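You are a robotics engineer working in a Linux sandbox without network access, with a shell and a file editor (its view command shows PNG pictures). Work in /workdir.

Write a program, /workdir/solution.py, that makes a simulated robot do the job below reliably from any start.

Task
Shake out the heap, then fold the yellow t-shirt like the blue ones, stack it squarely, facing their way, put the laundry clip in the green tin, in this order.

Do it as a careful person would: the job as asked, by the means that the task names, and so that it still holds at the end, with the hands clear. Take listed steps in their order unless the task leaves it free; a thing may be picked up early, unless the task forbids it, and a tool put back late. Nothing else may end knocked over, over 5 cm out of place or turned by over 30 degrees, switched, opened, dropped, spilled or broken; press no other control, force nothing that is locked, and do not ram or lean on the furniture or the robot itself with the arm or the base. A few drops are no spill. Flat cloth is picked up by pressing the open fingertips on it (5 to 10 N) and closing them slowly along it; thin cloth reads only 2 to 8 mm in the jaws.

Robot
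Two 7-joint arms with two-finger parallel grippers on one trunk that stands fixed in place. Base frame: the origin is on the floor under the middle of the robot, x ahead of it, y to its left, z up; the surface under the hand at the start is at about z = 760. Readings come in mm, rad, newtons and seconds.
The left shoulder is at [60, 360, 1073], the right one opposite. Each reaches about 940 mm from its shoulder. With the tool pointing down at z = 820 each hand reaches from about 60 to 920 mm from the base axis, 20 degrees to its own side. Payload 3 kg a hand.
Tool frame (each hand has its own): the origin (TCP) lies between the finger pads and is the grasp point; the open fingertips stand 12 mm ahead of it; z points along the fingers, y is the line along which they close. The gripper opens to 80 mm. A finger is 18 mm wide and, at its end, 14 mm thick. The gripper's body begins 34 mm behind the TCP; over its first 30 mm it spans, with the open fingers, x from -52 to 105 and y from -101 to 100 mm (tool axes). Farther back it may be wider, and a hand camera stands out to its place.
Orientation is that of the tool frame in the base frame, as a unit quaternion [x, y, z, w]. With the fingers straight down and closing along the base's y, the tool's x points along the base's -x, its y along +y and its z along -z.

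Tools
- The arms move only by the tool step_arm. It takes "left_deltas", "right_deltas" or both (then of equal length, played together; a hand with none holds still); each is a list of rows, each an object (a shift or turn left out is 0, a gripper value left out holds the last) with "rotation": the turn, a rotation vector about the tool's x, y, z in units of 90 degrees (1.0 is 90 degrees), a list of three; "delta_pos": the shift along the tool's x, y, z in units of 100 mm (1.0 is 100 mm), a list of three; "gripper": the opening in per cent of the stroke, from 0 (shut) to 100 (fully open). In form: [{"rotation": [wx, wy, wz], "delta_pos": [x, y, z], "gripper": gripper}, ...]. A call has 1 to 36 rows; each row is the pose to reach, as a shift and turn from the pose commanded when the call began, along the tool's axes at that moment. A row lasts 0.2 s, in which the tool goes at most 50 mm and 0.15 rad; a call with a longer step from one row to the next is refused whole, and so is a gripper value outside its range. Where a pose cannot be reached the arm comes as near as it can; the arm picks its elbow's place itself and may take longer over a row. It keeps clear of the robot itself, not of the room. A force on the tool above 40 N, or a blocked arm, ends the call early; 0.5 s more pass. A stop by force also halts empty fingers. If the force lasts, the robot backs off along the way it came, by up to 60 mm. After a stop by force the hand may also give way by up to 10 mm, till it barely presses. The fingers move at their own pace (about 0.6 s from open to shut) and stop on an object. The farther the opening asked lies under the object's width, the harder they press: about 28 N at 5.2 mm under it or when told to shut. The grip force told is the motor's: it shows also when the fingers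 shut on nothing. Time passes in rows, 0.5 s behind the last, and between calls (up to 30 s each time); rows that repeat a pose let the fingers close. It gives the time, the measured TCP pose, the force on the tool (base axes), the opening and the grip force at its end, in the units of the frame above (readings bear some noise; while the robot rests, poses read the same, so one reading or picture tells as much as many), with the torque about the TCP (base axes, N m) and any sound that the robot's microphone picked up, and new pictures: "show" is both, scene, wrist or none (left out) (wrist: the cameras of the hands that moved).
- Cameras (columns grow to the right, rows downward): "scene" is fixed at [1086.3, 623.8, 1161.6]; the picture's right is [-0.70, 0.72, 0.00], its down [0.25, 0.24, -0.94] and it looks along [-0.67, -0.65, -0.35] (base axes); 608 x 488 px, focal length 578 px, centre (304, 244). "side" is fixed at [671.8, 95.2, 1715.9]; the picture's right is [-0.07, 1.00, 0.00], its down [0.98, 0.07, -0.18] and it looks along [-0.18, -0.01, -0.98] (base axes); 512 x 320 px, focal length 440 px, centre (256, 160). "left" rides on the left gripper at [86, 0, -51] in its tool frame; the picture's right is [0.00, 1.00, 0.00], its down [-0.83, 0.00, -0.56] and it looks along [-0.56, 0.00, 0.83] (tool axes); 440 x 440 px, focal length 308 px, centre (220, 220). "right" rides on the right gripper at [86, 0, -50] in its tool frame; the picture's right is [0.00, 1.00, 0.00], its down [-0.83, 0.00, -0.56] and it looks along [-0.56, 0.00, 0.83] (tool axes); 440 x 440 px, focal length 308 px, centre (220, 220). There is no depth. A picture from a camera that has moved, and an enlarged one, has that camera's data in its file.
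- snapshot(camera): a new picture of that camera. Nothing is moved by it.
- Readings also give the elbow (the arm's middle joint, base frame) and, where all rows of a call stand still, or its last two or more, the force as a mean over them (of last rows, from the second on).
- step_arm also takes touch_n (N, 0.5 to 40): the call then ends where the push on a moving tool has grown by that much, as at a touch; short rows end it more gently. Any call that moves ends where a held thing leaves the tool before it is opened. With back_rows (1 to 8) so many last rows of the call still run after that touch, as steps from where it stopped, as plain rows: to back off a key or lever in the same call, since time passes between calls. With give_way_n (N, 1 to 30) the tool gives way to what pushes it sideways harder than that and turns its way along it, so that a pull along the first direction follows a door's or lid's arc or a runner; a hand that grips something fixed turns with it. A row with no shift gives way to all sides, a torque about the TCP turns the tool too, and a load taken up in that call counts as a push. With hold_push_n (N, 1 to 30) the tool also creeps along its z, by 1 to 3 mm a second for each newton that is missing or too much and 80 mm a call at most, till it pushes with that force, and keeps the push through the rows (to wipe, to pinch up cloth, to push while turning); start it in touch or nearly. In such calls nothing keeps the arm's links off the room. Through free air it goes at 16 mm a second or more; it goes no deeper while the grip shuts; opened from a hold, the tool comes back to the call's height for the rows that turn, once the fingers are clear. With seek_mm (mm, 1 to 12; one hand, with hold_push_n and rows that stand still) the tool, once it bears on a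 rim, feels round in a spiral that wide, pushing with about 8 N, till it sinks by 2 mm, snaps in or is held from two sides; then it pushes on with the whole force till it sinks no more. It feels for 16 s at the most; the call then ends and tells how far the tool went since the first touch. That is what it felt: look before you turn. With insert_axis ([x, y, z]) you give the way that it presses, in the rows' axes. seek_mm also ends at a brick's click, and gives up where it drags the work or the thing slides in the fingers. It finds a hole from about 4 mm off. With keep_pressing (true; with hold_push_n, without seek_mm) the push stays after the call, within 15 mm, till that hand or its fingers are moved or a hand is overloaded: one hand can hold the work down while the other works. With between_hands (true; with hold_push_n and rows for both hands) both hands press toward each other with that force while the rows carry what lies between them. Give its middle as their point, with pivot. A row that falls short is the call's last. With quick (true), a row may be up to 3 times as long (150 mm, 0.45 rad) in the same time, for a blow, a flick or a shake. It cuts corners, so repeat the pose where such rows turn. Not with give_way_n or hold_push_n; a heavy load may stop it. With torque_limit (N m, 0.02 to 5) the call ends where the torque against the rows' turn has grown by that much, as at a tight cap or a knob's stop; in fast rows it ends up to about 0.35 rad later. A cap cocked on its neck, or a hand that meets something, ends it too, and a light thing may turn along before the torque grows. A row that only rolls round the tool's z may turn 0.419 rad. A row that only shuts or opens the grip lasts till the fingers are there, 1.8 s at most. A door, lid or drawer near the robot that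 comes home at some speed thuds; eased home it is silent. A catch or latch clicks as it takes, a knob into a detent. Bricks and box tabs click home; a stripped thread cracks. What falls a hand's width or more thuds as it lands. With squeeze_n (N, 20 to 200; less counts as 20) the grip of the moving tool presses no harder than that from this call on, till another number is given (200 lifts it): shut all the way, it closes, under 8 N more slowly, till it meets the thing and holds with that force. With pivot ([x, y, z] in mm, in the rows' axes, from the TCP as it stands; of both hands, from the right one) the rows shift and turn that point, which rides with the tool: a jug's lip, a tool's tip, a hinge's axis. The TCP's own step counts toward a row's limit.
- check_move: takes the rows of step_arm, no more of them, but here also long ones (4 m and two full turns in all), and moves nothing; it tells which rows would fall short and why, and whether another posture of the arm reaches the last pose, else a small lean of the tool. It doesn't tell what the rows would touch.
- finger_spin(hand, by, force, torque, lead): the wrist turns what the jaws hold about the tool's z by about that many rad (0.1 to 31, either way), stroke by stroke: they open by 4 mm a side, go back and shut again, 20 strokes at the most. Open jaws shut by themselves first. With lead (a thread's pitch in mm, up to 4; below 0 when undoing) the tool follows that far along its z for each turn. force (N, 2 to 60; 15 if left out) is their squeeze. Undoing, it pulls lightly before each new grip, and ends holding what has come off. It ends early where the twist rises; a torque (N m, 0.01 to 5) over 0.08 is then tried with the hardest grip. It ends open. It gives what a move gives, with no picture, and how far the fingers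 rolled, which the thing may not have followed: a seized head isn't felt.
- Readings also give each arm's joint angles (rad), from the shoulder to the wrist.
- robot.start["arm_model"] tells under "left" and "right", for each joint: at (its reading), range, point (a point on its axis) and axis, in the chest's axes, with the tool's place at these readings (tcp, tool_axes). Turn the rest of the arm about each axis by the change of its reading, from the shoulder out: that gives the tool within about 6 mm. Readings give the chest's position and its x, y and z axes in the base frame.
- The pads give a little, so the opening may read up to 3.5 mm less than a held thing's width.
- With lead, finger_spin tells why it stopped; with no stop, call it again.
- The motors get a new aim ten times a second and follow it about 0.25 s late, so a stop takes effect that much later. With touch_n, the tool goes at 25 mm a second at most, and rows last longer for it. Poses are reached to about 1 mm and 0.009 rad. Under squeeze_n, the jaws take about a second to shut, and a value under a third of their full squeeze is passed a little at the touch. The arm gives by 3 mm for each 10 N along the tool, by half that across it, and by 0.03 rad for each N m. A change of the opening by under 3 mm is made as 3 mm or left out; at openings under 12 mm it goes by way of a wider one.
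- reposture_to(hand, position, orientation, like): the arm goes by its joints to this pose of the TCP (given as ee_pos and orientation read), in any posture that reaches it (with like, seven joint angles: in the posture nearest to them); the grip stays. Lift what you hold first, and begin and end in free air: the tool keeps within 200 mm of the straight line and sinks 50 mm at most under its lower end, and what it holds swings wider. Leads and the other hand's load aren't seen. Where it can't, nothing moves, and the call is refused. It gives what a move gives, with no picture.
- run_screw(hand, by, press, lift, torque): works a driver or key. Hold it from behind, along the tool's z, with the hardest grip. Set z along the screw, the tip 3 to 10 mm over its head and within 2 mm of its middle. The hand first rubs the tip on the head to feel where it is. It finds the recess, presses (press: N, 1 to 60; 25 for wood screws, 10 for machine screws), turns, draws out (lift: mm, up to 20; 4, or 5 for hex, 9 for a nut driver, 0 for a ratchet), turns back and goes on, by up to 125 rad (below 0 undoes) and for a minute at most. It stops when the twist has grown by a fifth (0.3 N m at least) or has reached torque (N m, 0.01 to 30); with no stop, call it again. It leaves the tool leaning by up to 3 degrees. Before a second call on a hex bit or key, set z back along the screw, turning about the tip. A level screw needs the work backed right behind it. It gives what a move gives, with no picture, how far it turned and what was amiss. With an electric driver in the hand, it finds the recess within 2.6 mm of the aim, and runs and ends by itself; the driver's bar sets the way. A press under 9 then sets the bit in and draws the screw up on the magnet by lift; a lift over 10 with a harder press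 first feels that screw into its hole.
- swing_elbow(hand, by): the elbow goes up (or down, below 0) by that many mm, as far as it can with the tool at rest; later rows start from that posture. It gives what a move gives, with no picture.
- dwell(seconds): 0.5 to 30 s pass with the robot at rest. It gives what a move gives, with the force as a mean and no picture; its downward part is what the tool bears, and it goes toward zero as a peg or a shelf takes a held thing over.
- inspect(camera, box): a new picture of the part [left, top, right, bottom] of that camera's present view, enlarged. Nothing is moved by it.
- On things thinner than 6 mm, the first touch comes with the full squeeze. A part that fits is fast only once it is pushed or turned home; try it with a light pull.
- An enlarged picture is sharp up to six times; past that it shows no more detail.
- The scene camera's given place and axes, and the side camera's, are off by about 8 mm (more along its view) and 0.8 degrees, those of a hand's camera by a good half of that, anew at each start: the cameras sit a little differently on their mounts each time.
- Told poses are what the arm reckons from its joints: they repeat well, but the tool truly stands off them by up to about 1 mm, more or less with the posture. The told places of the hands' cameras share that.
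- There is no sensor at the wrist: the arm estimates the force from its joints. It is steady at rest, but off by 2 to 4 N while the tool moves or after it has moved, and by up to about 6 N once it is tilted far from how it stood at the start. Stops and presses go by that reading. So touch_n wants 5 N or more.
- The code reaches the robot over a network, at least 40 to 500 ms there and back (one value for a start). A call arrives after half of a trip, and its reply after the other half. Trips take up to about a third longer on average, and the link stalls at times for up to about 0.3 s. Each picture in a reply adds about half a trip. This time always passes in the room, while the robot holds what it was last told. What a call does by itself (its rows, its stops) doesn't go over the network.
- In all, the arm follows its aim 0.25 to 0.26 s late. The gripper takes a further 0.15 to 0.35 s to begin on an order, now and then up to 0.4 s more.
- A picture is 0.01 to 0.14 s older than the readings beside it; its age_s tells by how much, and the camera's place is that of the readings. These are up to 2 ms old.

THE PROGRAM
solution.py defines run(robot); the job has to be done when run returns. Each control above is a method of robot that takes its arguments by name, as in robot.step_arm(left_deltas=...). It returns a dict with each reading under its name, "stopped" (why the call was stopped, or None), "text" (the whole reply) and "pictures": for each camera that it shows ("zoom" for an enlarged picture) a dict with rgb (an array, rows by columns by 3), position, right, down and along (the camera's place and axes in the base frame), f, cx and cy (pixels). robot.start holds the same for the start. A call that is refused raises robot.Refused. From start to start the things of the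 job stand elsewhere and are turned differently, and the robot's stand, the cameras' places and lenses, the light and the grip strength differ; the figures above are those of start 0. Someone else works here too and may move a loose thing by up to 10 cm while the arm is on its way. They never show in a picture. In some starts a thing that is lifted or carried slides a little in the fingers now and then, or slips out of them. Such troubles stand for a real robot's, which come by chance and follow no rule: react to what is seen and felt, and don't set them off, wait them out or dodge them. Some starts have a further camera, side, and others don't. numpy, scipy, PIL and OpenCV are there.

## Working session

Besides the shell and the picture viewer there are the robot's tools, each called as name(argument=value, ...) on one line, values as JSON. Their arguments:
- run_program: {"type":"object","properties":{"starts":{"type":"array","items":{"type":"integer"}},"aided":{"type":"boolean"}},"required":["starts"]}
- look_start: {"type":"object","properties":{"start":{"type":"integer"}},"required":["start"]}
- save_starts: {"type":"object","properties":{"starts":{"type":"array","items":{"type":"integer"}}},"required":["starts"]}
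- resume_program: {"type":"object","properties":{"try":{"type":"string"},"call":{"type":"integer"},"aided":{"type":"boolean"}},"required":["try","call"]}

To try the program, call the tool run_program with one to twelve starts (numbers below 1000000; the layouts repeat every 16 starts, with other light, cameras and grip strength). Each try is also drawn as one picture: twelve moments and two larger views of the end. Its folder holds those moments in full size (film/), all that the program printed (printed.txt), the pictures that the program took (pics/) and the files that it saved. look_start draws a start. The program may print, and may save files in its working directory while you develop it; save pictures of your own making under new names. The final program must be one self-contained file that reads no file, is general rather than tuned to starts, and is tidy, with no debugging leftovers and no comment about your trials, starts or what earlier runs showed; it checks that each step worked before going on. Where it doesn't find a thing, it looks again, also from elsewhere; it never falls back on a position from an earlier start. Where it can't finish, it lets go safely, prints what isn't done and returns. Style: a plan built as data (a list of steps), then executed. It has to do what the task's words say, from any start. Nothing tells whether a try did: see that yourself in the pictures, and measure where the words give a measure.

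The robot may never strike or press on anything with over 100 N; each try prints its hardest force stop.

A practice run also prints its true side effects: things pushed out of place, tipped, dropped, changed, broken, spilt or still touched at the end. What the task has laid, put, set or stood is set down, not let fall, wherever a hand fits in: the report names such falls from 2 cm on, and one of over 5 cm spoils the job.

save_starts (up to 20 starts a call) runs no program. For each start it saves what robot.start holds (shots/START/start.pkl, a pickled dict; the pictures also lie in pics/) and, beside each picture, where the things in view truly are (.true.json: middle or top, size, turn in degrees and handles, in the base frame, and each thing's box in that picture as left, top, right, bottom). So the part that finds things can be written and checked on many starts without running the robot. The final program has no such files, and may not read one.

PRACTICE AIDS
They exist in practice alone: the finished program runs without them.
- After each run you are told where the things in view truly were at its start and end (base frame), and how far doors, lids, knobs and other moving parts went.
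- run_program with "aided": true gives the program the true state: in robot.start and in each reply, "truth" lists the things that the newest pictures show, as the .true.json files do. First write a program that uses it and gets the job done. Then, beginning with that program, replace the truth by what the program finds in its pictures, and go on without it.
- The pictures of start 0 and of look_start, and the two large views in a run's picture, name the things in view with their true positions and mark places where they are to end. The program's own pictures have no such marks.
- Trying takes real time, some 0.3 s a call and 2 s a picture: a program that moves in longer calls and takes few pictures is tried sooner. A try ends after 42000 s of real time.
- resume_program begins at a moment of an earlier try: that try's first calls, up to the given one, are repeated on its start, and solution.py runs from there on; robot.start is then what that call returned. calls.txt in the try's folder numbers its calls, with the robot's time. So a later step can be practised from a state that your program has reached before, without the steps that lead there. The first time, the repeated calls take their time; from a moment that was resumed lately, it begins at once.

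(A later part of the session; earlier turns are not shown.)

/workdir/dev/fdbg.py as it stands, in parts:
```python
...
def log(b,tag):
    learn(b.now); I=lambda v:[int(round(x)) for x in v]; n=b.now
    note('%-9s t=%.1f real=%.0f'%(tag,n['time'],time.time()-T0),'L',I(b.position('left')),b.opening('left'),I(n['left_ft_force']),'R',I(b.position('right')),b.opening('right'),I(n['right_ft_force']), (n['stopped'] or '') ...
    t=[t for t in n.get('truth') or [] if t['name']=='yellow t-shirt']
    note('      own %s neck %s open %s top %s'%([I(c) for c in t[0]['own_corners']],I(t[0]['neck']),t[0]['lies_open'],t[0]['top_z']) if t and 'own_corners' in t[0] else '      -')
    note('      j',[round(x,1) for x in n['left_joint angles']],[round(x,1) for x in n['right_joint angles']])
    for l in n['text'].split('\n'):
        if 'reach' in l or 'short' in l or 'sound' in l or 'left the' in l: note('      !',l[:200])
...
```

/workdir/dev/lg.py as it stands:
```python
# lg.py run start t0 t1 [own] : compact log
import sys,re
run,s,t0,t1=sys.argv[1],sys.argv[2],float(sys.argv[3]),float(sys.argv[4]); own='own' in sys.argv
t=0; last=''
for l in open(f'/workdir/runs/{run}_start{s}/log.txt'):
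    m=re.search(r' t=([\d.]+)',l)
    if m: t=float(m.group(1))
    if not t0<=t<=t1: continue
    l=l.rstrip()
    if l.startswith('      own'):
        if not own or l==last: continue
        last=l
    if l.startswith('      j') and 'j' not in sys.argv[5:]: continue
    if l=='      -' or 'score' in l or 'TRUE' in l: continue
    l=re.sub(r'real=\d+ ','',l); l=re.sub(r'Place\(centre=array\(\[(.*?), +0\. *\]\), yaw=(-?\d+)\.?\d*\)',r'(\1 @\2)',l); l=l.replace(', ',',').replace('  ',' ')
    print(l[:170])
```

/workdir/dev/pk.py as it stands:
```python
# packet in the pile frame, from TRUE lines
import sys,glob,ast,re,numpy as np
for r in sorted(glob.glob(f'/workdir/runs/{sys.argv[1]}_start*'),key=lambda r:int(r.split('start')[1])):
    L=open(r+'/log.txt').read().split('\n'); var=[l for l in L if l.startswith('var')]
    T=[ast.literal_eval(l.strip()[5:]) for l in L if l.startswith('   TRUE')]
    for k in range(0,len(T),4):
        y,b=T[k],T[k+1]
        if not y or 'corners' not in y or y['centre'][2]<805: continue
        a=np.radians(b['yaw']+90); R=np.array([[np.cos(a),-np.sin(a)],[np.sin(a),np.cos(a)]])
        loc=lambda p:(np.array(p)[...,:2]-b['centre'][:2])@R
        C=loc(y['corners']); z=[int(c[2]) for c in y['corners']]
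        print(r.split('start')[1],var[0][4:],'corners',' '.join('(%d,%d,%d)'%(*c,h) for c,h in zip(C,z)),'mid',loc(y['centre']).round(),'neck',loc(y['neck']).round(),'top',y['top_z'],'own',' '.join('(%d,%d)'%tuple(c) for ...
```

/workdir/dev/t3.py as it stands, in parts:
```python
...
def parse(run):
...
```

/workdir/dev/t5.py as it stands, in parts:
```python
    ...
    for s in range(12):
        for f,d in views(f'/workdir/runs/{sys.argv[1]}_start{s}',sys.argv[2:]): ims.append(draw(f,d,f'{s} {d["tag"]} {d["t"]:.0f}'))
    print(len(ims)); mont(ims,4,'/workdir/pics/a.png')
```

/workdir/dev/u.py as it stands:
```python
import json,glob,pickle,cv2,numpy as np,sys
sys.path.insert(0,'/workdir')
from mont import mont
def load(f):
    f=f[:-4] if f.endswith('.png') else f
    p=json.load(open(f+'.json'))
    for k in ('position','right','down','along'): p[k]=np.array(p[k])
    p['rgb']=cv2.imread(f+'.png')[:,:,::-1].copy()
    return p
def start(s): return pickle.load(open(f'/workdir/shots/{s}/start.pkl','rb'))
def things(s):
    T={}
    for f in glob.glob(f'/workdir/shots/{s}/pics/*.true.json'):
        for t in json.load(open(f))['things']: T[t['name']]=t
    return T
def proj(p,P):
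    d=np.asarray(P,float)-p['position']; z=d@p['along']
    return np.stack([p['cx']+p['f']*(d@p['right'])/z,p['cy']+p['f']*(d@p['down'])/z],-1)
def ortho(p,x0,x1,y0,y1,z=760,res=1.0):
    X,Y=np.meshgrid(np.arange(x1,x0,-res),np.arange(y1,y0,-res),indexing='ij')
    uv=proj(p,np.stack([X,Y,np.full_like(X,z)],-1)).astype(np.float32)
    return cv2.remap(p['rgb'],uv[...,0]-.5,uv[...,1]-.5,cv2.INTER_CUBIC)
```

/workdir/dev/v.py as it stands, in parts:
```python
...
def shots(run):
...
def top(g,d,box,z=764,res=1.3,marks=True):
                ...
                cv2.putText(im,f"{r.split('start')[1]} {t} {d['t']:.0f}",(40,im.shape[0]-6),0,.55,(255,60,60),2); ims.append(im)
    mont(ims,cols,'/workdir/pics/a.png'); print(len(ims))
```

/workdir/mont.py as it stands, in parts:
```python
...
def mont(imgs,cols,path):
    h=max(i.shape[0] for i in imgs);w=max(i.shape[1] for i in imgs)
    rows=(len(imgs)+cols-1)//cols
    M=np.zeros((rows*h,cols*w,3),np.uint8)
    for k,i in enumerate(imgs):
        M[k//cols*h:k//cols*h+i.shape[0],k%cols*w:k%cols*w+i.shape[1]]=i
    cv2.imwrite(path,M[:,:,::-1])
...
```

run_program(starts=[0,1,2,3,5,7,8,10,11,12,13,14], aided=true)

```text
start 0: the program ran to its end; ended at 282 s after 108 calls; force stops 0; side effects: none; picture: runs/023_start0/film.png
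truly, at the start (base frame, mm): yellow t-shirt middle [707.0, -97.0, 793.0], its own corners (two of the hem, then the upper outer ends) [[645.0, -97.0, 762.0], [700.0, -90.0, 761.0], [739.0, -191.0, 761.0], [664.0, -25.0, 761.0]], the middle of its top edge [796.0, -117.0, 762.0], 19% lying open; laundry clip middle [623.0, 158.0, 768.0], turned 70.0 degrees; tee tin top [616.0, 305.0, 764.0], turned -84.0 degrees; green tin middle [616.0, 305.0, 775.0], turned -84.0 degrees
truly, at the end (base frame, mm): yellow t-shirt middle [861.0, 193.0, 818.0], its own corners (two of the hem, then the upper outer ends) [[919.0, 226.0, 807.0], [952.0, 191.0, 807.0], [900.0, 206.0, 807.0], [863.0, 182.0, 807.0]], the middle of its top edge [977.0, 226.0, 807.0], 30% lying open; laundry clip middle [626.0, 314.0, 772.0], turned 94.0 degrees; tee tin top [626.0, 309.0, 764.0], turned -83.0 degrees; green tin middle [626.0, 309.0, 775.0], turned -83.0 degrees; folded blue t-shirt middle [869.0, 196.0, 795.0], turned -74.0 degrees; flat wooden tray middle [852.0, 192.0, 764.0], turned -77.0 degrees; folded blue t-shirt middle [875.0, 196.0, 774.0], turned -77.0 degrees; shallow wicker basket middle [695.0, -467.0, 790.0], turned -93.0 degrees
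truly, parts that move: wire bail turns from 0 (shut) to 115 (open) degrees: 0 at the start, 0 to 0 on the way, 0 at the end

start 1: the program ran to its end; ended at 453 s after 174 calls; force stops 1, the hardest at 86 N; side effects: none; picture: runs/023_start1/film.png
truly, at the start (base frame, mm): yellow t-shirt middle [707.0, 103.0, 793.0], its own corners (two of the hem, then the upper outer ends) [[645.0, 103.0, 762.0], [700.0, 110.0, 761.0], [739.0, 9.0, 761.0], [664.0, 175.0, 761.0]], the middle of its top edge [796.0, 83.0, 762.0], 19% lying open; laundry clip middle [634.0, 349.0, 768.0], turned 124.0 degrees; tee tin top [623.0, 522.0, 764.0], turned -101.0 degrees; shallow wicker basket middle [684.0, -263.0, 790.0], turned -92.0 degrees; green tin middle [623.0, 522.0, 775.0], turned -101.0 degrees; cup of rice middle [940.0, -30.0, 786.0], turned 0.0 degrees; walnut middle [898.0, -159.0, 783.0], turned -150.0 degrees; walnut middle [898.0, -201.0, 783.0], turned -30.0 degrees; nut bowl middle [910.0, -180.0, 781.0], turned 0.0 degrees; folded blue t-shirt middle [823.0, 384.0, 795.0], turned -87.0 degrees; walnut middle [934.0, -180.0, 783.0], turned 90.0 degrees
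truly, at the end (base frame, mm): yellow t-shirt middle [825.0, 364.0, 817.0], its own corners (two of the hem, then the upper outer ends) [[891.0, 378.0, 807.0], [896.0, 294.0, 818.0], [863.0, 374.0, 811.0], [830.0, 352.0, 808.0]], the middle of its top edge [942.0, 359.0, 807.0], 32% lying open; laundry clip middle [625.0, 535.0, 772.0], turned 76.0 degrees; tee tin top [622.0, 529.0, 764.0], turned -100.0 degrees; green tin middle [622.0, 529.0, 775.0], turned -100.0 degrees; shallow wicker basket middle [684.0, -263.0, 790.0], turned -92.0 degrees; folded blue t-shirt middle [840.0, 361.0, 795.0], turned -88.0 degrees; flat wooden tray middle [824.0, 357.0, 764.0], turned -90.0 degrees; folded blue t-shirt middle [846.0, 354.0, 774.0], turned -91.0 degrees
truly, parts that move: nutcracker lever turns from -7 (shut) to 100 (open) degrees: 100 at the start, 100 to 100 on the way, 100 at the end

start 2: the program ran to its end; ended at 291 s after 111 calls; force stops 0; side effects: none; picture: runs/023_start2/film.png
truly, at the start (base frame, mm): yellow t-shirt middle [703.0, 97.0, 793.0], its own corners (two of the hem, then the upper outer ends) [[765.0, 97.0, 762.0], [710.0, 90.0, 761.0], [671.0, 191.0, 761.0], [746.0, 25.0, 761.0]], the middle of its top edge [614.0, 117.0, 762.0], 20% lying open; laundry clip middle [600.0, 375.0, 768.0], turned 159.0 degrees; tee tin top [632.0, 501.0, 764.0], turned -82.0 degrees; green tin middle [632.0, 501.0, 775.0], turned -82.0 degrees
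truly, at the end (base frame, mm): yellow t-shirt middle [866.0, 356.0, 817.0], its own corners (two of the hem, then the upper outer ends) [[942.0, 366.0, 807.0], [927.0, 283.0, 811.0], [903.0, 350.0, 807.0], [868.0, 345.0, 807.0]], the middle of its top edge [976.0, 331.0, 808.0], 31% lying open; laundry clip middle [631.0, 505.0, 772.0], turned 101.0 degrees; tee tin top [633.0, 504.0, 764.0], turned -82.0 degrees; green tin middle [633.0, 504.0, 775.0], turned -82.0 degrees; shallow wicker basket middle [687.0, -292.0, 790.0], turned -88.0 degrees; folded blue t-shirt middle [876.0, 357.0, 795.0], turned -96.0 degrees; flat wooden tray middle [860.0, 360.0, 764.0], turned -99.0 degrees; folded blue t-shirt middle [880.0, 343.0, 774.0], turned -99.0 degrees

start 3: the program ran to its end; ended at 253 s after 101 calls; force stops 0; side effects: none; picture: runs/023_start3/film.png
truly, at the start (base frame, mm): yellow t-shirt middle [703.0, 97.0, 793.0], its own corners (two of the hem, then the upper outer ends) [[765.0, 97.0, 762.0], [710.0, 90.0, 761.0], [671.0, 191.0, 761.0], [746.0, 25.0, 761.0]], the middle of its top edge [614.0, 117.0, 762.0], 20% lying open; laundry clip middle [633.0, 417.0, 768.0], turned -175.0 degrees; tee tin top [644.0, 549.0, 764.0], turned -97.0 degrees; green tin middle [644.0, 549.0, 775.0], turned -97.0 degrees
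truly, at the end (base frame, mm): yellow t-shirt middle [880.0, 364.0, 818.0], its own corners (two of the hem, then the upper outer ends) [[950.0, 366.0, 807.0], [936.0, 297.0, 818.0], [914.0, 367.0, 806.0], [863.0, 368.0, 810.0]], the middle of its top edge [995.0, 351.0, 809.0], 31% lying open; laundry clip middle [645.0, 557.0, 772.0], turned 85.0 degrees; tee tin top [643.0, 553.0, 764.0], turned -96.0 degrees; green tin middle [643.0, 553.0, 775.0], turned -96.0 degrees; shallow wicker basket middle [684.0, -270.0, 790.0], turned -92.0 degrees; folded blue t-shirt middle [887.0, 369.0, 795.0], turned -95.0 degrees; flat wooden tray middle [867.0, 369.0, 764.0], turned -96.0 degrees; folded blue t-shirt middle [887.0, 358.0, 774.0], turned -97.0 degrees
truly, parts that move: nutcracker lever turns from -7 (shut) to 100 (open) degrees: 100 at the start, 100 to 100 on the way, 100 at the end

start 5: the program ran to its end; ended at 543 s after 207 calls; force stops 0; side effects: none; picture: runs/023_start5/film.png
truly, at the start (base frame, mm): yellow t-shirt middle [707.0, 103.0, 793.0], its own corners (two of the hem, then the upper outer ends) [[645.0, 103.0, 762.0], [700.0, 110.0, 761.0], [739.0, 9.0, 761.0], [664.0, 175.0, 761.0]], the middle of its top edge [796.0, 83.0, 762.0], 19% lying open; laundry clip middle [636.0, 346.0, 768.0], turned 55.0 degrees; tee tin top [630.0, 549.0, 764.0], turned -109.0 degrees; green tin middle [630.0, 549.0, 775.0], turned -109.0 degrees; shallow wicker basket middle [684.0, -293.0, 790.0], turned -91.0 degrees; cup of rice middle [940.0, -30.0, 786.0], turned 0.0 degrees; walnut middle [898.0, -159.0, 783.0], turned -150.0 degrees; walnut middle [898.0, -201.0, 783.0], turned -30.0 degrees
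truly, at the end (base frame, mm): yellow t-shirt middle [832.0, 358.0, 817.0], its own corners (two of the hem, then the upper outer ends) [[916.0, 376.0, 807.0], [892.0, 291.0, 813.0], [859.0, 357.0, 807.0], [837.0, 340.0, 807.0]], the middle of its top edge [948.0, 346.0, 810.0], 31% lying open; laundry clip middle [629.0, 552.0, 772.0], turned 73.0 degrees; tee tin top [628.0, 551.0, 764.0], turned -109.0 degrees; green tin middle [628.0, 551.0, 775.0], turned -109.0 degrees; shallow wicker basket middle [684.0, -293.0, 790.0], turned -91.0 degrees; folded blue t-shirt middle [840.0, 359.0, 795.0], turned -91.0 degrees; flat wooden tray middle [822.0, 358.0, 764.0], turned -93.0 degrees; folded blue t-shirt middle [843.0, 350.0, 774.0], turned -94.0 degrees
truly, parts that move: nutcracker lever turns from -7 (shut) to 100 (open) degrees: 100 at the start, 100 to 100 on the way, 100 at the end

start 7: the program ran to its end; ended at 284 s after 113 calls; force stops 0; side effects: none; picture: runs/023_start7/film.png
truly, at the start (base frame, mm): yellow t-shirt middle [703.0, 97.0, 793.0], its own corners (two of the hem, then the upper outer ends) [[765.0, 97.0, 762.0], [710.0, 90.0, 761.0], [671.0, 191.0, 761.0], [746.0, 25.0, 761.0]], the middle of its top edge [614.0, 117.0, 762.0], 20% lying open; laundry clip middle [608.0, 394.0, 768.0], turned -72.0 degrees; tee tin top [640.0, 515.0, 764.0], turned -86.0 degrees; green tin middle [640.0, 515.0, 775.0], turned -86.0 degrees
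truly, at the end (base frame, mm): yellow t-shirt middle [855.0, 363.0, 818.0], its own corners (two of the hem, then the upper outer ends) [[935.0, 373.0, 807.0], [917.0, 303.0, 810.0], [894.0, 355.0, 806.0], [849.0, 350.0, 807.0]], the middle of its top edge [969.0, 344.0, 808.0], 30% lying open; laundry clip middle [640.0, 521.0, 772.0], turned -83.0 degrees; tee tin top [640.0, 518.0, 764.0], turned -86.0 degrees; green tin middle [640.0, 518.0, 775.0], turned -86.0 degrees; shallow wicker basket middle [687.0, -293.0, 790.0], turned -87.0 degrees; folded blue t-shirt middle [869.0, 359.0, 795.0], turned -99.0 degrees; flat wooden tray middle [850.0, 360.0, 764.0], turned -101.0 degrees; folded blue t-shirt middle [870.0, 346.0, 774.0], turned -101.0 degrees

start 8: the program ran to its end; ended at 695 s after 240 calls; force stops 1, the hardest at 53 N; side effects: none; picture: runs/023_start8/film.png
truly, at the start (base frame, mm): yellow t-shirt middle [703.0, -3.0, 793.0], its own corners (two of the hem, then the upper outer ends) [[765.0, -3.0, 762.0], [710.0, -10.0, 761.0], [671.0, 91.0, 761.0], [746.0, -75.0, 761.0]], the middle of its top edge [614.0, 17.0, 762.0], 20% lying open; laundry clip middle [635.0, 252.0, 768.0], turned -72.0 degrees; tee tin top [620.0, 398.0, 764.0], turned -93.0 degrees; green tin middle [620.0, 398.0, 775.0], turned -93.0 degrees; shallow wicker basket middle [686.0, -345.0, 790.0], turned -91.0 degrees; folded blue t-shirt middle [836.0, 279.0, 795.0], turned -92.0 degrees
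truly, at the end (base frame, mm): yellow t-shirt middle [824.0, 264.0, 819.0], its own corners (two of the hem, then the upper outer ends) [[910.0, 280.0, 807.0], [882.0, 211.0, 810.0], [854.0, 265.0, 807.0], [837.0, 261.0, 806.0]], the middle of its top edge [938.0, 253.0, 807.0], 29% lying open; laundry clip middle [619.0, 404.0, 772.0], turned -87.0 degrees; tee tin top [619.0, 400.0, 764.0], turned -92.0 degrees; green tin middle [619.0, 400.0, 775.0], turned -92.0 degrees; shallow wicker basket middle [687.0, -346.0, 790.0], turned -91.0 degrees; folded blue t-shirt middle [841.0, 263.0, 795.0], turned -92.0 degrees; flat wooden tray middle [822.0, 260.0, 764.0], turned -94.0 degrees; folded blue t-shirt middle [843.0, 253.0, 774.0], turned -94.0 degrees
truly, parts that move: nutcracker lever turns from -7 (shut) to 100 (open) degrees: 100 at the start, 100 to 100 on the way, 100 at the end

start 10: the program ran to its end; ended at 326 s after 126 calls; force stops 0; side effects: none; picture: runs/023_start10/film.png
truly, at the start (base frame, mm): yellow t-shirt middle [707.0, 103.0, 793.0], its own corners (two of the hem, then the upper outer ends) [[645.0, 103.0, 762.0], [700.0, 110.0, 761.0], [739.0, 9.0, 761.0], [664.0, 175.0, 761.0]], the middle of its top edge [796.0, 83.0, 762.0], 19% lying open; laundry clip middle [642.0, 338.0, 768.0], turned -153.0 degrees; tee tin top [630.0, 487.0, 764.0], turned -84.0 degrees; green tin middle [630.0, 487.0, 775.0], turned -84.0 degrees
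truly, at the end (base frame, mm): yellow t-shirt middle [884.0, 374.0, 818.0], its own corners (two of the hem, then the upper outer ends) [[940.0, 392.0, 807.0], [987.0, 348.0, 807.0], [924.0, 374.0, 807.0], [868.0, 357.0, 806.0]], the middle of its top edge [1004.0, 379.0, 808.0], 31% lying open; laundry clip middle [632.0, 490.0, 772.0], turned 99.0 degrees; tee tin top [634.0, 489.0, 764.0], turned -85.0 degrees; green tin middle [634.0, 489.0, 775.0], turned -85.0 degrees; shallow wicker basket middle [688.0, -256.0, 790.0], turned -87.0 degrees; folded blue t-shirt middle [894.0, 371.0, 795.0], turned -89.0 degrees; flat wooden tray middle [877.0, 369.0, 764.0], turned -90.0 degrees; folded blue t-shirt middle [898.0, 364.0, 774.0], turned -92.0 degrees
truly, parts that move: nutcracker lever turns from -7 (shut) to 100 (open) degrees: 100 at the start, 100 to 100 on the way, 100 at the end
Not done: clear the pile, make room for the shirt, shake out the heap, spread the shirt face up, fold the shirt across, bring the pile near, fold the shirt onto the pile (a hand did not get where it was sent)

start 11: the program ran to its end; ended at 626 s after 240 calls; force stops 0; side effects: none; picture: runs/023_start11/film.png
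truly, at the start (base frame, mm): yellow t-shirt middle [703.0, -3.0, 793.0], its own corners (two of the hem, then the upper outer ends) [[765.0, -3.0, 762.0], [710.0, -10.0, 761.0], [671.0, 91.0, 761.0], [746.0, -75.0, 761.0]], the middle of its top edge [614.0, 17.0, 762.0], 20% lying open; laundry clip middle [649.0, 250.0, 768.0], turned -60.0 degrees; tee tin top [636.0, 411.0, 764.0], turned -86.0 degrees; green tin middle [636.0, 411.0, 775.0], turned -86.0 degrees; shallow wicker basket middle [700.0, -382.0, 790.0], turned -90.0 degrees
truly, at the end (base frame, mm): yellow t-shirt middle [849.0, 306.0, 818.0], its own corners (two of the hem, then the upper outer ends) [[919.0, 315.0, 807.0], [950.0, 263.0, 807.0], [881.0, 321.0, 817.0], [851.0, 277.0, 807.0]], the middle of its top edge [962.0, 311.0, 807.0], 30% lying open; laundry clip middle [641.0, 422.0, 772.0], turned -83.0 degrees; tee tin top [638.0, 417.0, 764.0], turned -86.0 degrees; green tin middle [638.0, 417.0, 775.0], turned -86.0 degrees; folded blue t-shirt middle [855.0, 302.0, 795.0], turned -88.0 degrees; flat wooden tray middle [836.0, 299.0, 764.0], turned -90.0 degrees; folded blue t-shirt middle [858.0, 295.0, 774.0], turned -90.0 degrees; shallow wicker basket middle [700.0, -382.0, 790.0], turned -90.0 degrees
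truly, parts that move: nutcracker lever turns from -7 (shut) to 100 (open) degrees: 100 at the start, 100 to 100 on the way, 100 at the end

start 12: the program ran to its end; ended at 229 s after 93 calls; force stops 0; side effects: none; picture: runs/023_start12/film.png
truly, at the start (base frame, mm): yellow t-shirt middle [707.0, 3.0, 793.0], its own corners (two of the hem, then the upper outer ends) [[645.0, 3.0, 762.0], [700.0, 10.0, 761.0], [739.0, -91.0, 761.0], [664.0, 75.0, 761.0]], the middle of its top edge [796.0, -17.0, 762.0], 19% lying open; laundry clip middle [620.0, 243.0, 768.0], turned 95.0 degrees; tee tin top [629.0, 415.0, 764.0], turned -94.0 degrees; green tin middle [629.0, 415.0, 775.0], turned -94.0 degrees
truly, at the end (base frame, mm): yellow t-shirt middle [840.0, 263.0, 816.0], its own corners (two of the hem, then the upper outer ends) [[896.0, 288.0, 807.0], [929.0, 231.0, 808.0], [877.0, 264.0, 807.0], [834.0, 240.0, 807.0]], the middle of its top edge [962.0, 275.0, 807.0], 33% lying open; laundry clip middle [629.0, 421.0, 772.0], turned 90.0 degrees; tee tin top [629.0, 419.0, 764.0], turned -94.0 degrees; green tin middle [629.0, 419.0, 775.0], turned -94.0 degrees; folded blue t-shirt middle [855.0, 264.0, 795.0], turned -88.0 degrees; shallow wicker basket middle [688.0, -389.0, 790.0], turned -88.0 degrees; flat wooden tray middle [836.0, 262.0, 764.0], turned -89.0 degrees; folded blue t-shirt middle [859.0, 260.0, 774.0], turned -90.0 degrees
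truly, parts that move: nutcracker lever turns from -7 (shut) to 100 (open) degrees: 100 at the start, 100 to 100 on the way, 100 at the end

start 13: the program ran to its end; ended at 284 s after 103 calls; force stops 0; side effects: none; picture: runs/023_start13/film.png
truly, at the start (base frame, mm): yellow t-shirt middle [703.0, 97.0, 793.0], its own corners (two of the hem, then the upper outer ends) [[765.0, 97.0, 762.0], [710.0, 90.0, 761.0], [671.0, 191.0, 761.0], [746.0, 25.0, 761.0]], the middle of its top edge [614.0, 117.0, 762.0], 20% lying open; laundry clip middle [641.0, 361.0, 768.0], turned 75.0 degrees; tee tin top [619.0, 523.0, 764.0], turned -82.0 degrees; green tin middle [619.0, 523.0, 775.0], turned -82.0 degrees
truly, at the end (base frame, mm): yellow t-shirt middle [832.0, 348.0, 816.0], its own corners (two of the hem, then the upper outer ends) [[903.0, 358.0, 807.0], [928.0, 289.0, 807.0], [863.0, 366.0, 812.0], [831.0, 336.0, 807.0]], the middle of its top edge [947.0, 334.0, 810.0], 31% lying open; laundry clip middle [621.0, 535.0, 772.0], turned 96.0 degrees; tee tin top [621.0, 529.0, 764.0], turned -82.0 degrees; green tin middle [621.0, 529.0, 775.0], turned -82.0 degrees; shallow wicker basket middle [686.0, -258.0, 790.0], turned -90.0 degrees; folded blue t-shirt middle [839.0, 343.0, 795.0], turned -93.0 degrees; flat wooden tray middle [822.0, 342.0, 764.0], turned -95.0 degrees; folded blue t-shirt middle [843.0, 333.0, 774.0], turned -96.0 degrees
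truly, parts that move: nutcracker lever turns from -7 (shut) to 100 (open) degrees: 100 at the start, 100 to 100 on the way, 100 at the end

start 14: the program ran to its end; ended at 270 s after 102 calls; force stops 0; side effects: none; picture: runs/023_start14/film.png
truly, at the start (base frame, mm): yellow t-shirt middle [703.0, -3.0, 793.0], its own corners (two of the hem, then the upper outer ends) [[765.0, -3.0, 762.0], [710.0, -10.0, 761.0], [671.0, 91.0, 761.0], [746.0, -75.0, 761.0]], the middle of its top edge [614.0, 17.0, 762.0], 20% lying open; laundry clip middle [624.0, 270.0, 768.0], turned 92.0 degrees; tee tin top [619.0, 437.0, 764.0], turned -88.0 degrees; shallow wicker basket middle [694.0, -363.0, 790.0], turned -86.0 degrees; green tin middle [619.0, 437.0, 775.0], turned -88.0 degrees; cup of rice middle [940.0, -130.0, 786.0], turned 0.0 degrees; walnut middle [898.0, -259.0, 783.0], turned -150.0 degrees
truly, at the end (base frame, mm): yellow t-shirt middle [845.0, 314.0, 816.0], its own corners (two of the hem, then the upper outer ends) [[923.0, 335.0, 807.0], [910.0, 298.0, 809.0], [878.0, 318.0, 809.0], [849.0, 285.0, 807.0]], the middle of its top edge [965.0, 315.0, 807.0], 31% lying open; laundry clip middle [622.0, 444.0, 772.0], turned 93.0 degrees; tee tin top [621.0, 439.0, 764.0], turned -87.0 degrees; green tin middle [621.0, 439.0, 775.0], turned -87.0 degrees; folded blue t-shirt middle [856.0, 309.0, 795.0], turned -87.0 degrees; flat wooden tray middle [838.0, 306.0, 764.0], turned -88.0 degrees; shallow wicker basket middle [694.0, -363.0, 790.0], turned -86.0 degrees; folded blue t-shirt middle [861.0, 303.0, 774.0], turned -89.0 degrees
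truly, parts that move: nutcracker lever turns from -7 (shut) to 100 (open) degrees: 100 at the start, 100 to 100 on the way, 100 at the end
```

```bash
cd /workdir/dev; cat > sm.sh <<'E'
#!/bin/bash
for d in $(ls -d ../runs/$1_start* | sort -t t -k3 -n); do echo "== ${d##*start}: $(grep -E "^(STEP (shake|spread|fold)|TROUBLE|stack)|FAIL" $d/log.txt | grep -v '^widened' | sed -E 's/real=[0-9]+ //; s/STEP (shake|spread).*/#\1/; s/STEP fold the shirt/#/; s/TROUBLE/!/; s/, /,/g; s/the hem does not lie flat/hem/; s/the clip is not in the fingers/clip/; s/array//; s/ \(the readings.*//' | cut -c1-110 | tr '\n' '|')"; done
E
chmod +x sm.sh; ./sm.sh 023; python3 pk.py 023 | cut -c1-150
```

```text
== 0: #shake|#spread|# across|# onto the pile|stack [-102.5  -93.6] [110.  101.2] (([20. ,-1.5]),1)|
== 1: #shake|! injected|! the left hand holds no cloth|#shake|#spread|# across|! the shirt does not lie flat|#shake|! again ['right']|#spread|! hem|#shake|#spread|over FAIL t=188.3 L [574,165,782] 35.7 [-1,-2,-2] R [611,-109,783] 35.9 [-3,0,2] stopped in row 8 (right hand)|! stopped in row 8 (right hand): the force on the tool passed its limit at 86 N|#shake|! again ['left']|#spread|! hem|#shake|#spread|! hem|#shake|#spread|# across|# onto the pile|stack [-107.9  -93. ] [ 98.8 101.6] (([11.4,-4.2]),0)|
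== 2: #shake|#spread|# across|# onto the pile|stack [-105.6 -104.6] [101.7 104.5] (([ 14.9,-11.5]),-2)|! clip|
== 3: #shake|#spread|# across|# onto the pile|stack [-101.9 -104.7] [105.9  98.8] (([ 21.1,-13.5]),2)|
== 5: #shake|#spread|! injected|! the right hand holds no cloth|#shake|#spread|! hem|#shake|#spread|! hem|#shake|! again ['right']|#spread|! hem|#shake|! the left hand holds no cloth|#shake|#spread|! hem|#shake|#spread|! hem|#shake|! again ['right']|! again ['right']|#spread|! hem|#shake|! again ['right']|#spread|# across|# onto the pile|stack [-102.4  -97.6] [106.7 102.2] (([18.6,-8.7]),-1)|
== 7: #shake|#spread|# across|# onto the pile|stack [-110.6  -97.3] [100.8  97.7] (([15.7,-2.1]),1)|
== 8: #shake|#spread|# across|# onto the pile|! injected|! the left hand holds no cloth|#shake|hang FAIL t=221.6 L [768,9,868] 8.2 [0,-2,4] R [701,-76,873] 9.0 [0,-1,5] stopped in row 3 (left hand): the ar|! stopped in row 3 (left hand): the arm was blocked (arm near the other arm); the commanded pose is now the me|#shake|#spread|over FAIL t=266.8 L [777,48,831] 35.9 [1,0,-1] R [664,-202,833] 35.6 [1,1,6] stopped in row 8 (right hand): th|! stopped in row 8 (right hand): the force on the tool passed its limit at 53 N|#shake|#spread|! hem|#shake|! the left hand holds no cloth|#shake|#spread|! hem|#shake|#spread|! the shirt does not hang by its hem|#shake|#spread|! hem|#shake|#spread|! hem|#shake|#spread|# across|# onto the pile|stack [-112.9  -93.8] [98.4 98.5] (([ 8.2,-8.9]),1)|
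== 10: #shake|#spread|# across|# onto the pile|stack [-115.1  -97. ] [114.4 104.3] (([17.5,-2.2]),5)|! injected|over FAIL t=202.0 L [647,630,1080] 80.0 [1,1,-1] R [759,243,910] 60.0 [1,-1,0] |! a hand did not get where it was sent|over FAIL t=210.6 L [648,628,1080] 80.0 [0,0,0] R [759,241,907] 60.0 [1,0,0] |! a hand did not get where it was sent|over FAIL t=219.7 L [647,628,1080] 80.0 [0,2,1] R [758,243,906] 60.0 [1,-1,0] |! a hand did not get where it was sent|! the tray does not go where it should|
== 11: #shake|#spread|# across|! injected|! the right hand holds no cloth|#shake|#spread|! the shirt does not hang by its hem|#shake|#spread|! hem|#shake|#spread|! hem|#shake|#spread|! hem|#shake|#spread|! the shirt is out of reach|#shake|! again ['left']|! again ['left']|! again ['left']|! the fingers get no cloth|#shake|#spread|! hem|#shake|! again ['right']|#spread|! hem|#shake|#spread|! hem|#shake|! again ['right']|#spread|# across|# onto the pile|stack [-96.5 -88.3] [106.3 101.1] (([21.5, 4.4]),-1)|
== 12: #shake|#spread|# across|# onto the pile|stack [-114.   -97.3] [109.7  97.6] (([18.6,-1.8]),4)|
== 13: #shake|#spread|# across|# onto the pile|stack [-111.9  -97.4] [109.2 103.4] (([16.9,-6.4]),1)|
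== 14: #shake|#spread|# across|# onto the pile|stack [-109.1  -98.2] [110.1 106. ] (([20.4, 0.1]),1)|
0 14 3 11069 corners (101,78,826) (-107,110,805) (-106,-85,836) (100,-91,834) mid [-7.  0.] neck [113.  -1.] top 847.0 own (56,15) (79,-26) (33,1) (-8
0 14 3 11069 corners (100,79,825) (-109,110,804) (-106,-85,836) (99,-92,834) mid [-9. -1.] neck [112.  -1.] top 847.0 own (56,15) (78,-27) (32,1) (-9,
1 14 3 11505 corners (84,102,813) (-117,108,807) (-110,-78,834) (80,-95,815) mid [-16.   3.] neck [101.  -5.] top 851.0 own (50,15) (52,-68) (21,12) (
1 14 3 11505 corners (85,102,813) (-115,109,807) (-110,-78,834) (80,-95,815) mid [-15.   4.] neck [102.  -6.] top 850.0 own (51,15) (53,-68) (23,12) (
2 14 3 8439 corners (80,92,824) (-108,109,805) (-111,-84,816) (91,-107,829) mid [-11.  -2.] neck [102. -14.] top 839.0 own (63,17) (58,-67) (27,-3) (-
2 14 3 8439 corners (-106,111,805) (-113,-82,816) (90,-109,828) (82,91,824) mid [-10.  -2.] neck [102. -15.] top 839.0 own (64,15) (58,-68) (27,-4) (-
3 0 3 7490 corners (95,85,814) (-105,100,834) (-106,-86,838) (98,-104,829) mid [-6. -7.] neck [109. -11.] top 848.0 own (62,2) (54,-68) (26,0) (-23,-3
3 0 3 7490 corners (-107,100,834) (-105,-86,838) (100,-103,829) (94,87,814) mid [-7. -6.] neck [109.  -9.] top 848.0 own (63,2) (55,-67) (27,0) (-23,-
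5 14 3 11133 corners (94,98,814) (-102,110,815) (-104,-88,833) (100,-93,835) mid [-7. -1.] neck [108. -11.] top 845.0 own (75,18) (53,-66) (19,-1) (-1
5 14 3 11133 corners (94,98,813) (-101,110,815) (-104,-89,833) (100,-94,834) mid [-8. -1.] neck [108. -11.] top 845.0 own (75,18) (53,-67) (19,-1) (-2
7 14 3 9085 corners (95,81,816) (-118,98,815) (-96,-87,816) (91,-88,838) mid [-14.   2.] neck [101.   2.] top 850.0 own (62,24) (56,-47) (25,0) (-17,-
7 14 3 9085 corners (94,81,815) (-117,100,812) (-99,-88,821) (91,-90,836) mid [-14.   2.] neck [101.   1.] top 843.0 own (62,24) (56,-47) (25,0) (-17,
7 14 3 9085 corners (-117,99,812) (-100,-87,821) (91,-90,836) (77,97,823) mid [-14.   2.] neck [101.   1.] top 843.0 own (62,24) (56,-47) (25,0) (-18,
8 14 3 10997 corners (58,98,815) (-108,107,802) (-111,-87,836) (91,-85,836) mid [-17.   1.] neck [98. -7.] top 846.0 own (67,18) (42,-50) (12,1) (-3,-
8 14 3 10997 corners (-107,107,800) (-110,-88,835) (92,-86,835) (60,96,823) mid [-17.   0.] neck [97. -7.] top 846.0 own (68,19) (42,-50) (12,2) (-3,-
10 0 3 8700 corners (87,100,810) (-123,107,809) (-93,-86,835) (105,-88,829) mid [-10.   3.] neck [110.   5.] top 847.0 own (47,19) (92,-24) (30,1) (-2
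10 0 3 8700 corners (87,102,809) (-123,108,806) (-93,-87,834) (106,-88,828) mid [-10.   3.] neck [110.   6.] top 846.0 own (46,20) (92,-24) (30,2) (-2
11 0 3 10816 corners (95,99,818) (-105,114,801) (-96,-82,834) (95,-85,832) mid [-6.  4.] neck [107.   6.] top 844.0 own (64,10) (93,-42) (25,18) (-4,-
11 0 3 10816 corners (95,99,818) (-105,113,800) (-96,-82,833) (96,-86,832) mid [-6.  4.] neck [107.   5.] top 843.0 own (64,10) (93,-42) (26,18) (-4,-
12 0 3 10060 corners (85,103,805) (-130,96,816) (-106,-87,830) (108,-84,834) mid [-14.   0.] neck [109.   8.] top 846.0 own (42,23) (74,-35) (23,0) (-
12 0 3 10060 corners (85,103,805) (-130,96,815) (-100,-98,827) (107,-86,834) mid [-14.   0.] neck [109.   8.] top 840.0 own (42,23) (74,-35) (23,0) (-
12 0 3 10060 corners (84,103,805) (-130,97,815) (-101,-98,827) (107,-86,834) mid [-15.  -0.] neck [107.   7.] top 839.0 own (41,22) (72,-35) (21,0) (-
13 0 3 7784 corners (86,103,815) (-116,98,826) (-96,-82,839) (103,-93,820) mid [-7.  4.] neck [108.  -3.] top 844.0 own (62,18) (91,-48) (22,24) (-7,-
13 0 3 7784 corners (86,103,815) (-116,98,824) (-98,-86,827) (102,-93,819) mid [-8.  3.] neck [107.  -3.] top 840.0 own (62,18) (91,-48) (21,24) (-7,-
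13 0 3 7784 corners (87,102,814) (-115,101,824) (-99,-85,828) (102,-94,818) mid [-7.  5.] neck [108.  -3.] top 839.0 own (63,18) (91,-49) (22,24) (-7,
14 14 3 9693 corners (100,97,813) (-108,114,811) (-116,-83,838) (96,-96,823) mid [-11.   5.] neck [109.  -1.] top 844.0 own (68,21) (53,-14) (22,6) (-
14 14 3 9693 corners (100,97,813) (-108,114,810) (-116,-88,827) (96,-96,823) mid [-11.   5.] neck [109.  -1.] top 834.0 own (68,21) (53,-14) (22,6) (-
14 14 3 9693 corners (99,98,813) (-109,114,810) (-115,-89,827) (98,-95,822) mid [-11.   6.] neck [109.   0.] top 834.0 own (68,22) (53,-13) (22,7) (-8
```

```bash
cd /workdir/dev; python3 lg.py 023 1 183 190 own | cut -c1-200; python3 lg.py 023 8 262 268 own | cut -c1-200; python3 lg.py 023 8 205 224 | cut -c1-200; grep -h "seen basket\|^edge" ../runs/023_start{1,8}/log.txt; cat > t21.py <<'E'
# states seen by shake_out (and by a spread that went on), with the holds taken
from v import *
import re
ims=[]
for s in sys.argv[2].split(','):
    r=f'/workdir/runs/{sys.argv[1]}_start{s}'; S=shots(r); P=parse(r)
    for i,(d,g) in enumerate(S):
        if d['tag']!='look' or i+1>=len(S): continue
        nx=[p for p in P if p['t']>d['t']][0]
        if not nx['tag'].startswith('over') or d['t']<60: continue
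        y=(d['L'][1]+d['R'][1])/2; res=2.4; im=top(g,d,(520,930,y-260,y+260),res=res)
        for h in 'LR': cv2.circle(im,(int((y+260-nx[h][1])/res),int((930-nx[h][0])/res)),5,(255,0,0),2)
        cv2.putText(im,f"{s} {d['t']:.0f}",(40,im.shape[0]-6),0,.55,(255,60,60),2); ims.append(im)
mont(ims,7,'/workdir/pics/a.png'); print(len(ims))
E
python3 t21.py 023 1,5,8,11
```

```text
.shake_out t=183.2 L [793,188,909] 44.5 [-2,1,-1] R [793,-63,909] 44.7 [0,-1,-1]
   own [[579,-122,773],[535,183,754],[780,234,772],[759,-67,771]] neck [770,41,766] open 0.63 top 816.0
STEP spread the shirt face up
look   t=185.7 L [670,228,1082] 80.1 [-3,-1,-1] R [670,-103,1081] 79.7 [-2,1,1]
hem (561. , 23.4 @7) 312.8322234041755 True
pinch {'left': (574.1,164.8 @-82),'right': ( 611.3,-109.5 @97)} {'left': 0,'right': -7}
over FAIL t=188.3 L [574,165,782] 35.7 [-1,-2,-2] R [611,-109,783] 35.9 [-3,0,2] stopped in row 8 (right hand): the force on the tool passed its limit at 86 N (the readin
   own [[579,-122,770],[535,183,754],[780,234,772],[759,-67,771]] neck [770,41,766] open 0.63 top 816.0
TROUBLE stopped in row 8 (right hand): the force on the tool passed its limit at 86 N (the readings are from after the stop); the commanded pose is now the measured one
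.recover t=189.8 L [574,166,910] 35.7 [-2,-3,0] R [612,-109,910] 35.9 [0,0,2]
   own [[580,-121,772],[535,183,754],[780,234,772],[759,-67,771]] neck [770,41,766] open 0.63 top 816.0
STEP shake out the heap
look   t=264.2 L [670,126,1082] 80.0 [1,0,0] R [672,-204,1081] 79.8 [0,0,2]
   own [[652,-111,762],[813,79,784],[791,93,761],[618,-183,764]] neck [768,30,762] open 0.36 top 825.0
hem (690. ,-66.2 @-23) 316.9921134665656 True
pinch {'left': (776. , 49.4 @-113),'right': ( 662.5,-207.7 @66)} {'left': 0,'right': -7}
over FAIL t=266.8 L [777,48,831] 35.9 [1,0,-1] R [664,-202,833] 35.6 [1,1,6] stopped in row 8 (right hand): the force on the tool passed its limit at 53 N (the readings a
   own [[652,-111,762],[809,83,780],[791,93,761],[618,-183,764]] neck [768,30,762] open 0.36 top 818.0
TROUBLE stopped in row 8 (right hand): the force on the tool passed its limit at 53 N (the readings are from after the stop); the commanded pose is now the measured one
look   t=207.7 L [690,116,1079] 79.7 [2,0,-1] R [690,-215,1080] 80.0 [0,0,0]
unwind  t=211.0 L [691,116,1079] 79.7 [2,-1,-1] R [690,-215,1080] 80.0 [-1,-1,0]
pinch {'left': (766. , 11.2 @-130),'right': (700. ,-74.8 @90)} {'left': 10,'right': 10}
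over   t=214.6 L [768,15,803] 39.7 [0,1,-1] R [699,-80,802] 40.0 [0,-1,1]
pinched  t=219.5 L [770,13,782] 8.5 [2,0,10] R [701,-77,787] 9.6 [-1,-2,6]
hang FAIL t=221.6 L [768,9,868] 8.2 [0,-2,4] R [701,-76,873] 9.0 [0,-1,5] stopped in row 3 (left hand): the arm was blocked (arm near the other arm); the commanded pose i
TROUBLE stopped in row 3 (left hand): the arm was blocked (arm near the other arm); the commanded pose is now the measured one
.lay_down t=224.0 L [772,9,1192] 8.0 [2,-1,-2] R [705,-76,1194] 9.0 [0,-1,-1]
   seen basket [ 680.7 -265.4] -2.0 err [-3.3 -2.4] 0.0
edge 548.1 rim -130.52529236794564 fold -98.52529236794564 shirt [698.7  96.6]
   seen basket [ 681.3 -343.7] 0.0 err [-4.7  1.3] 1.0
edge 545.8 rim -208.7298907646475 fold -125 shirt [691.3  -1.7]
48
```

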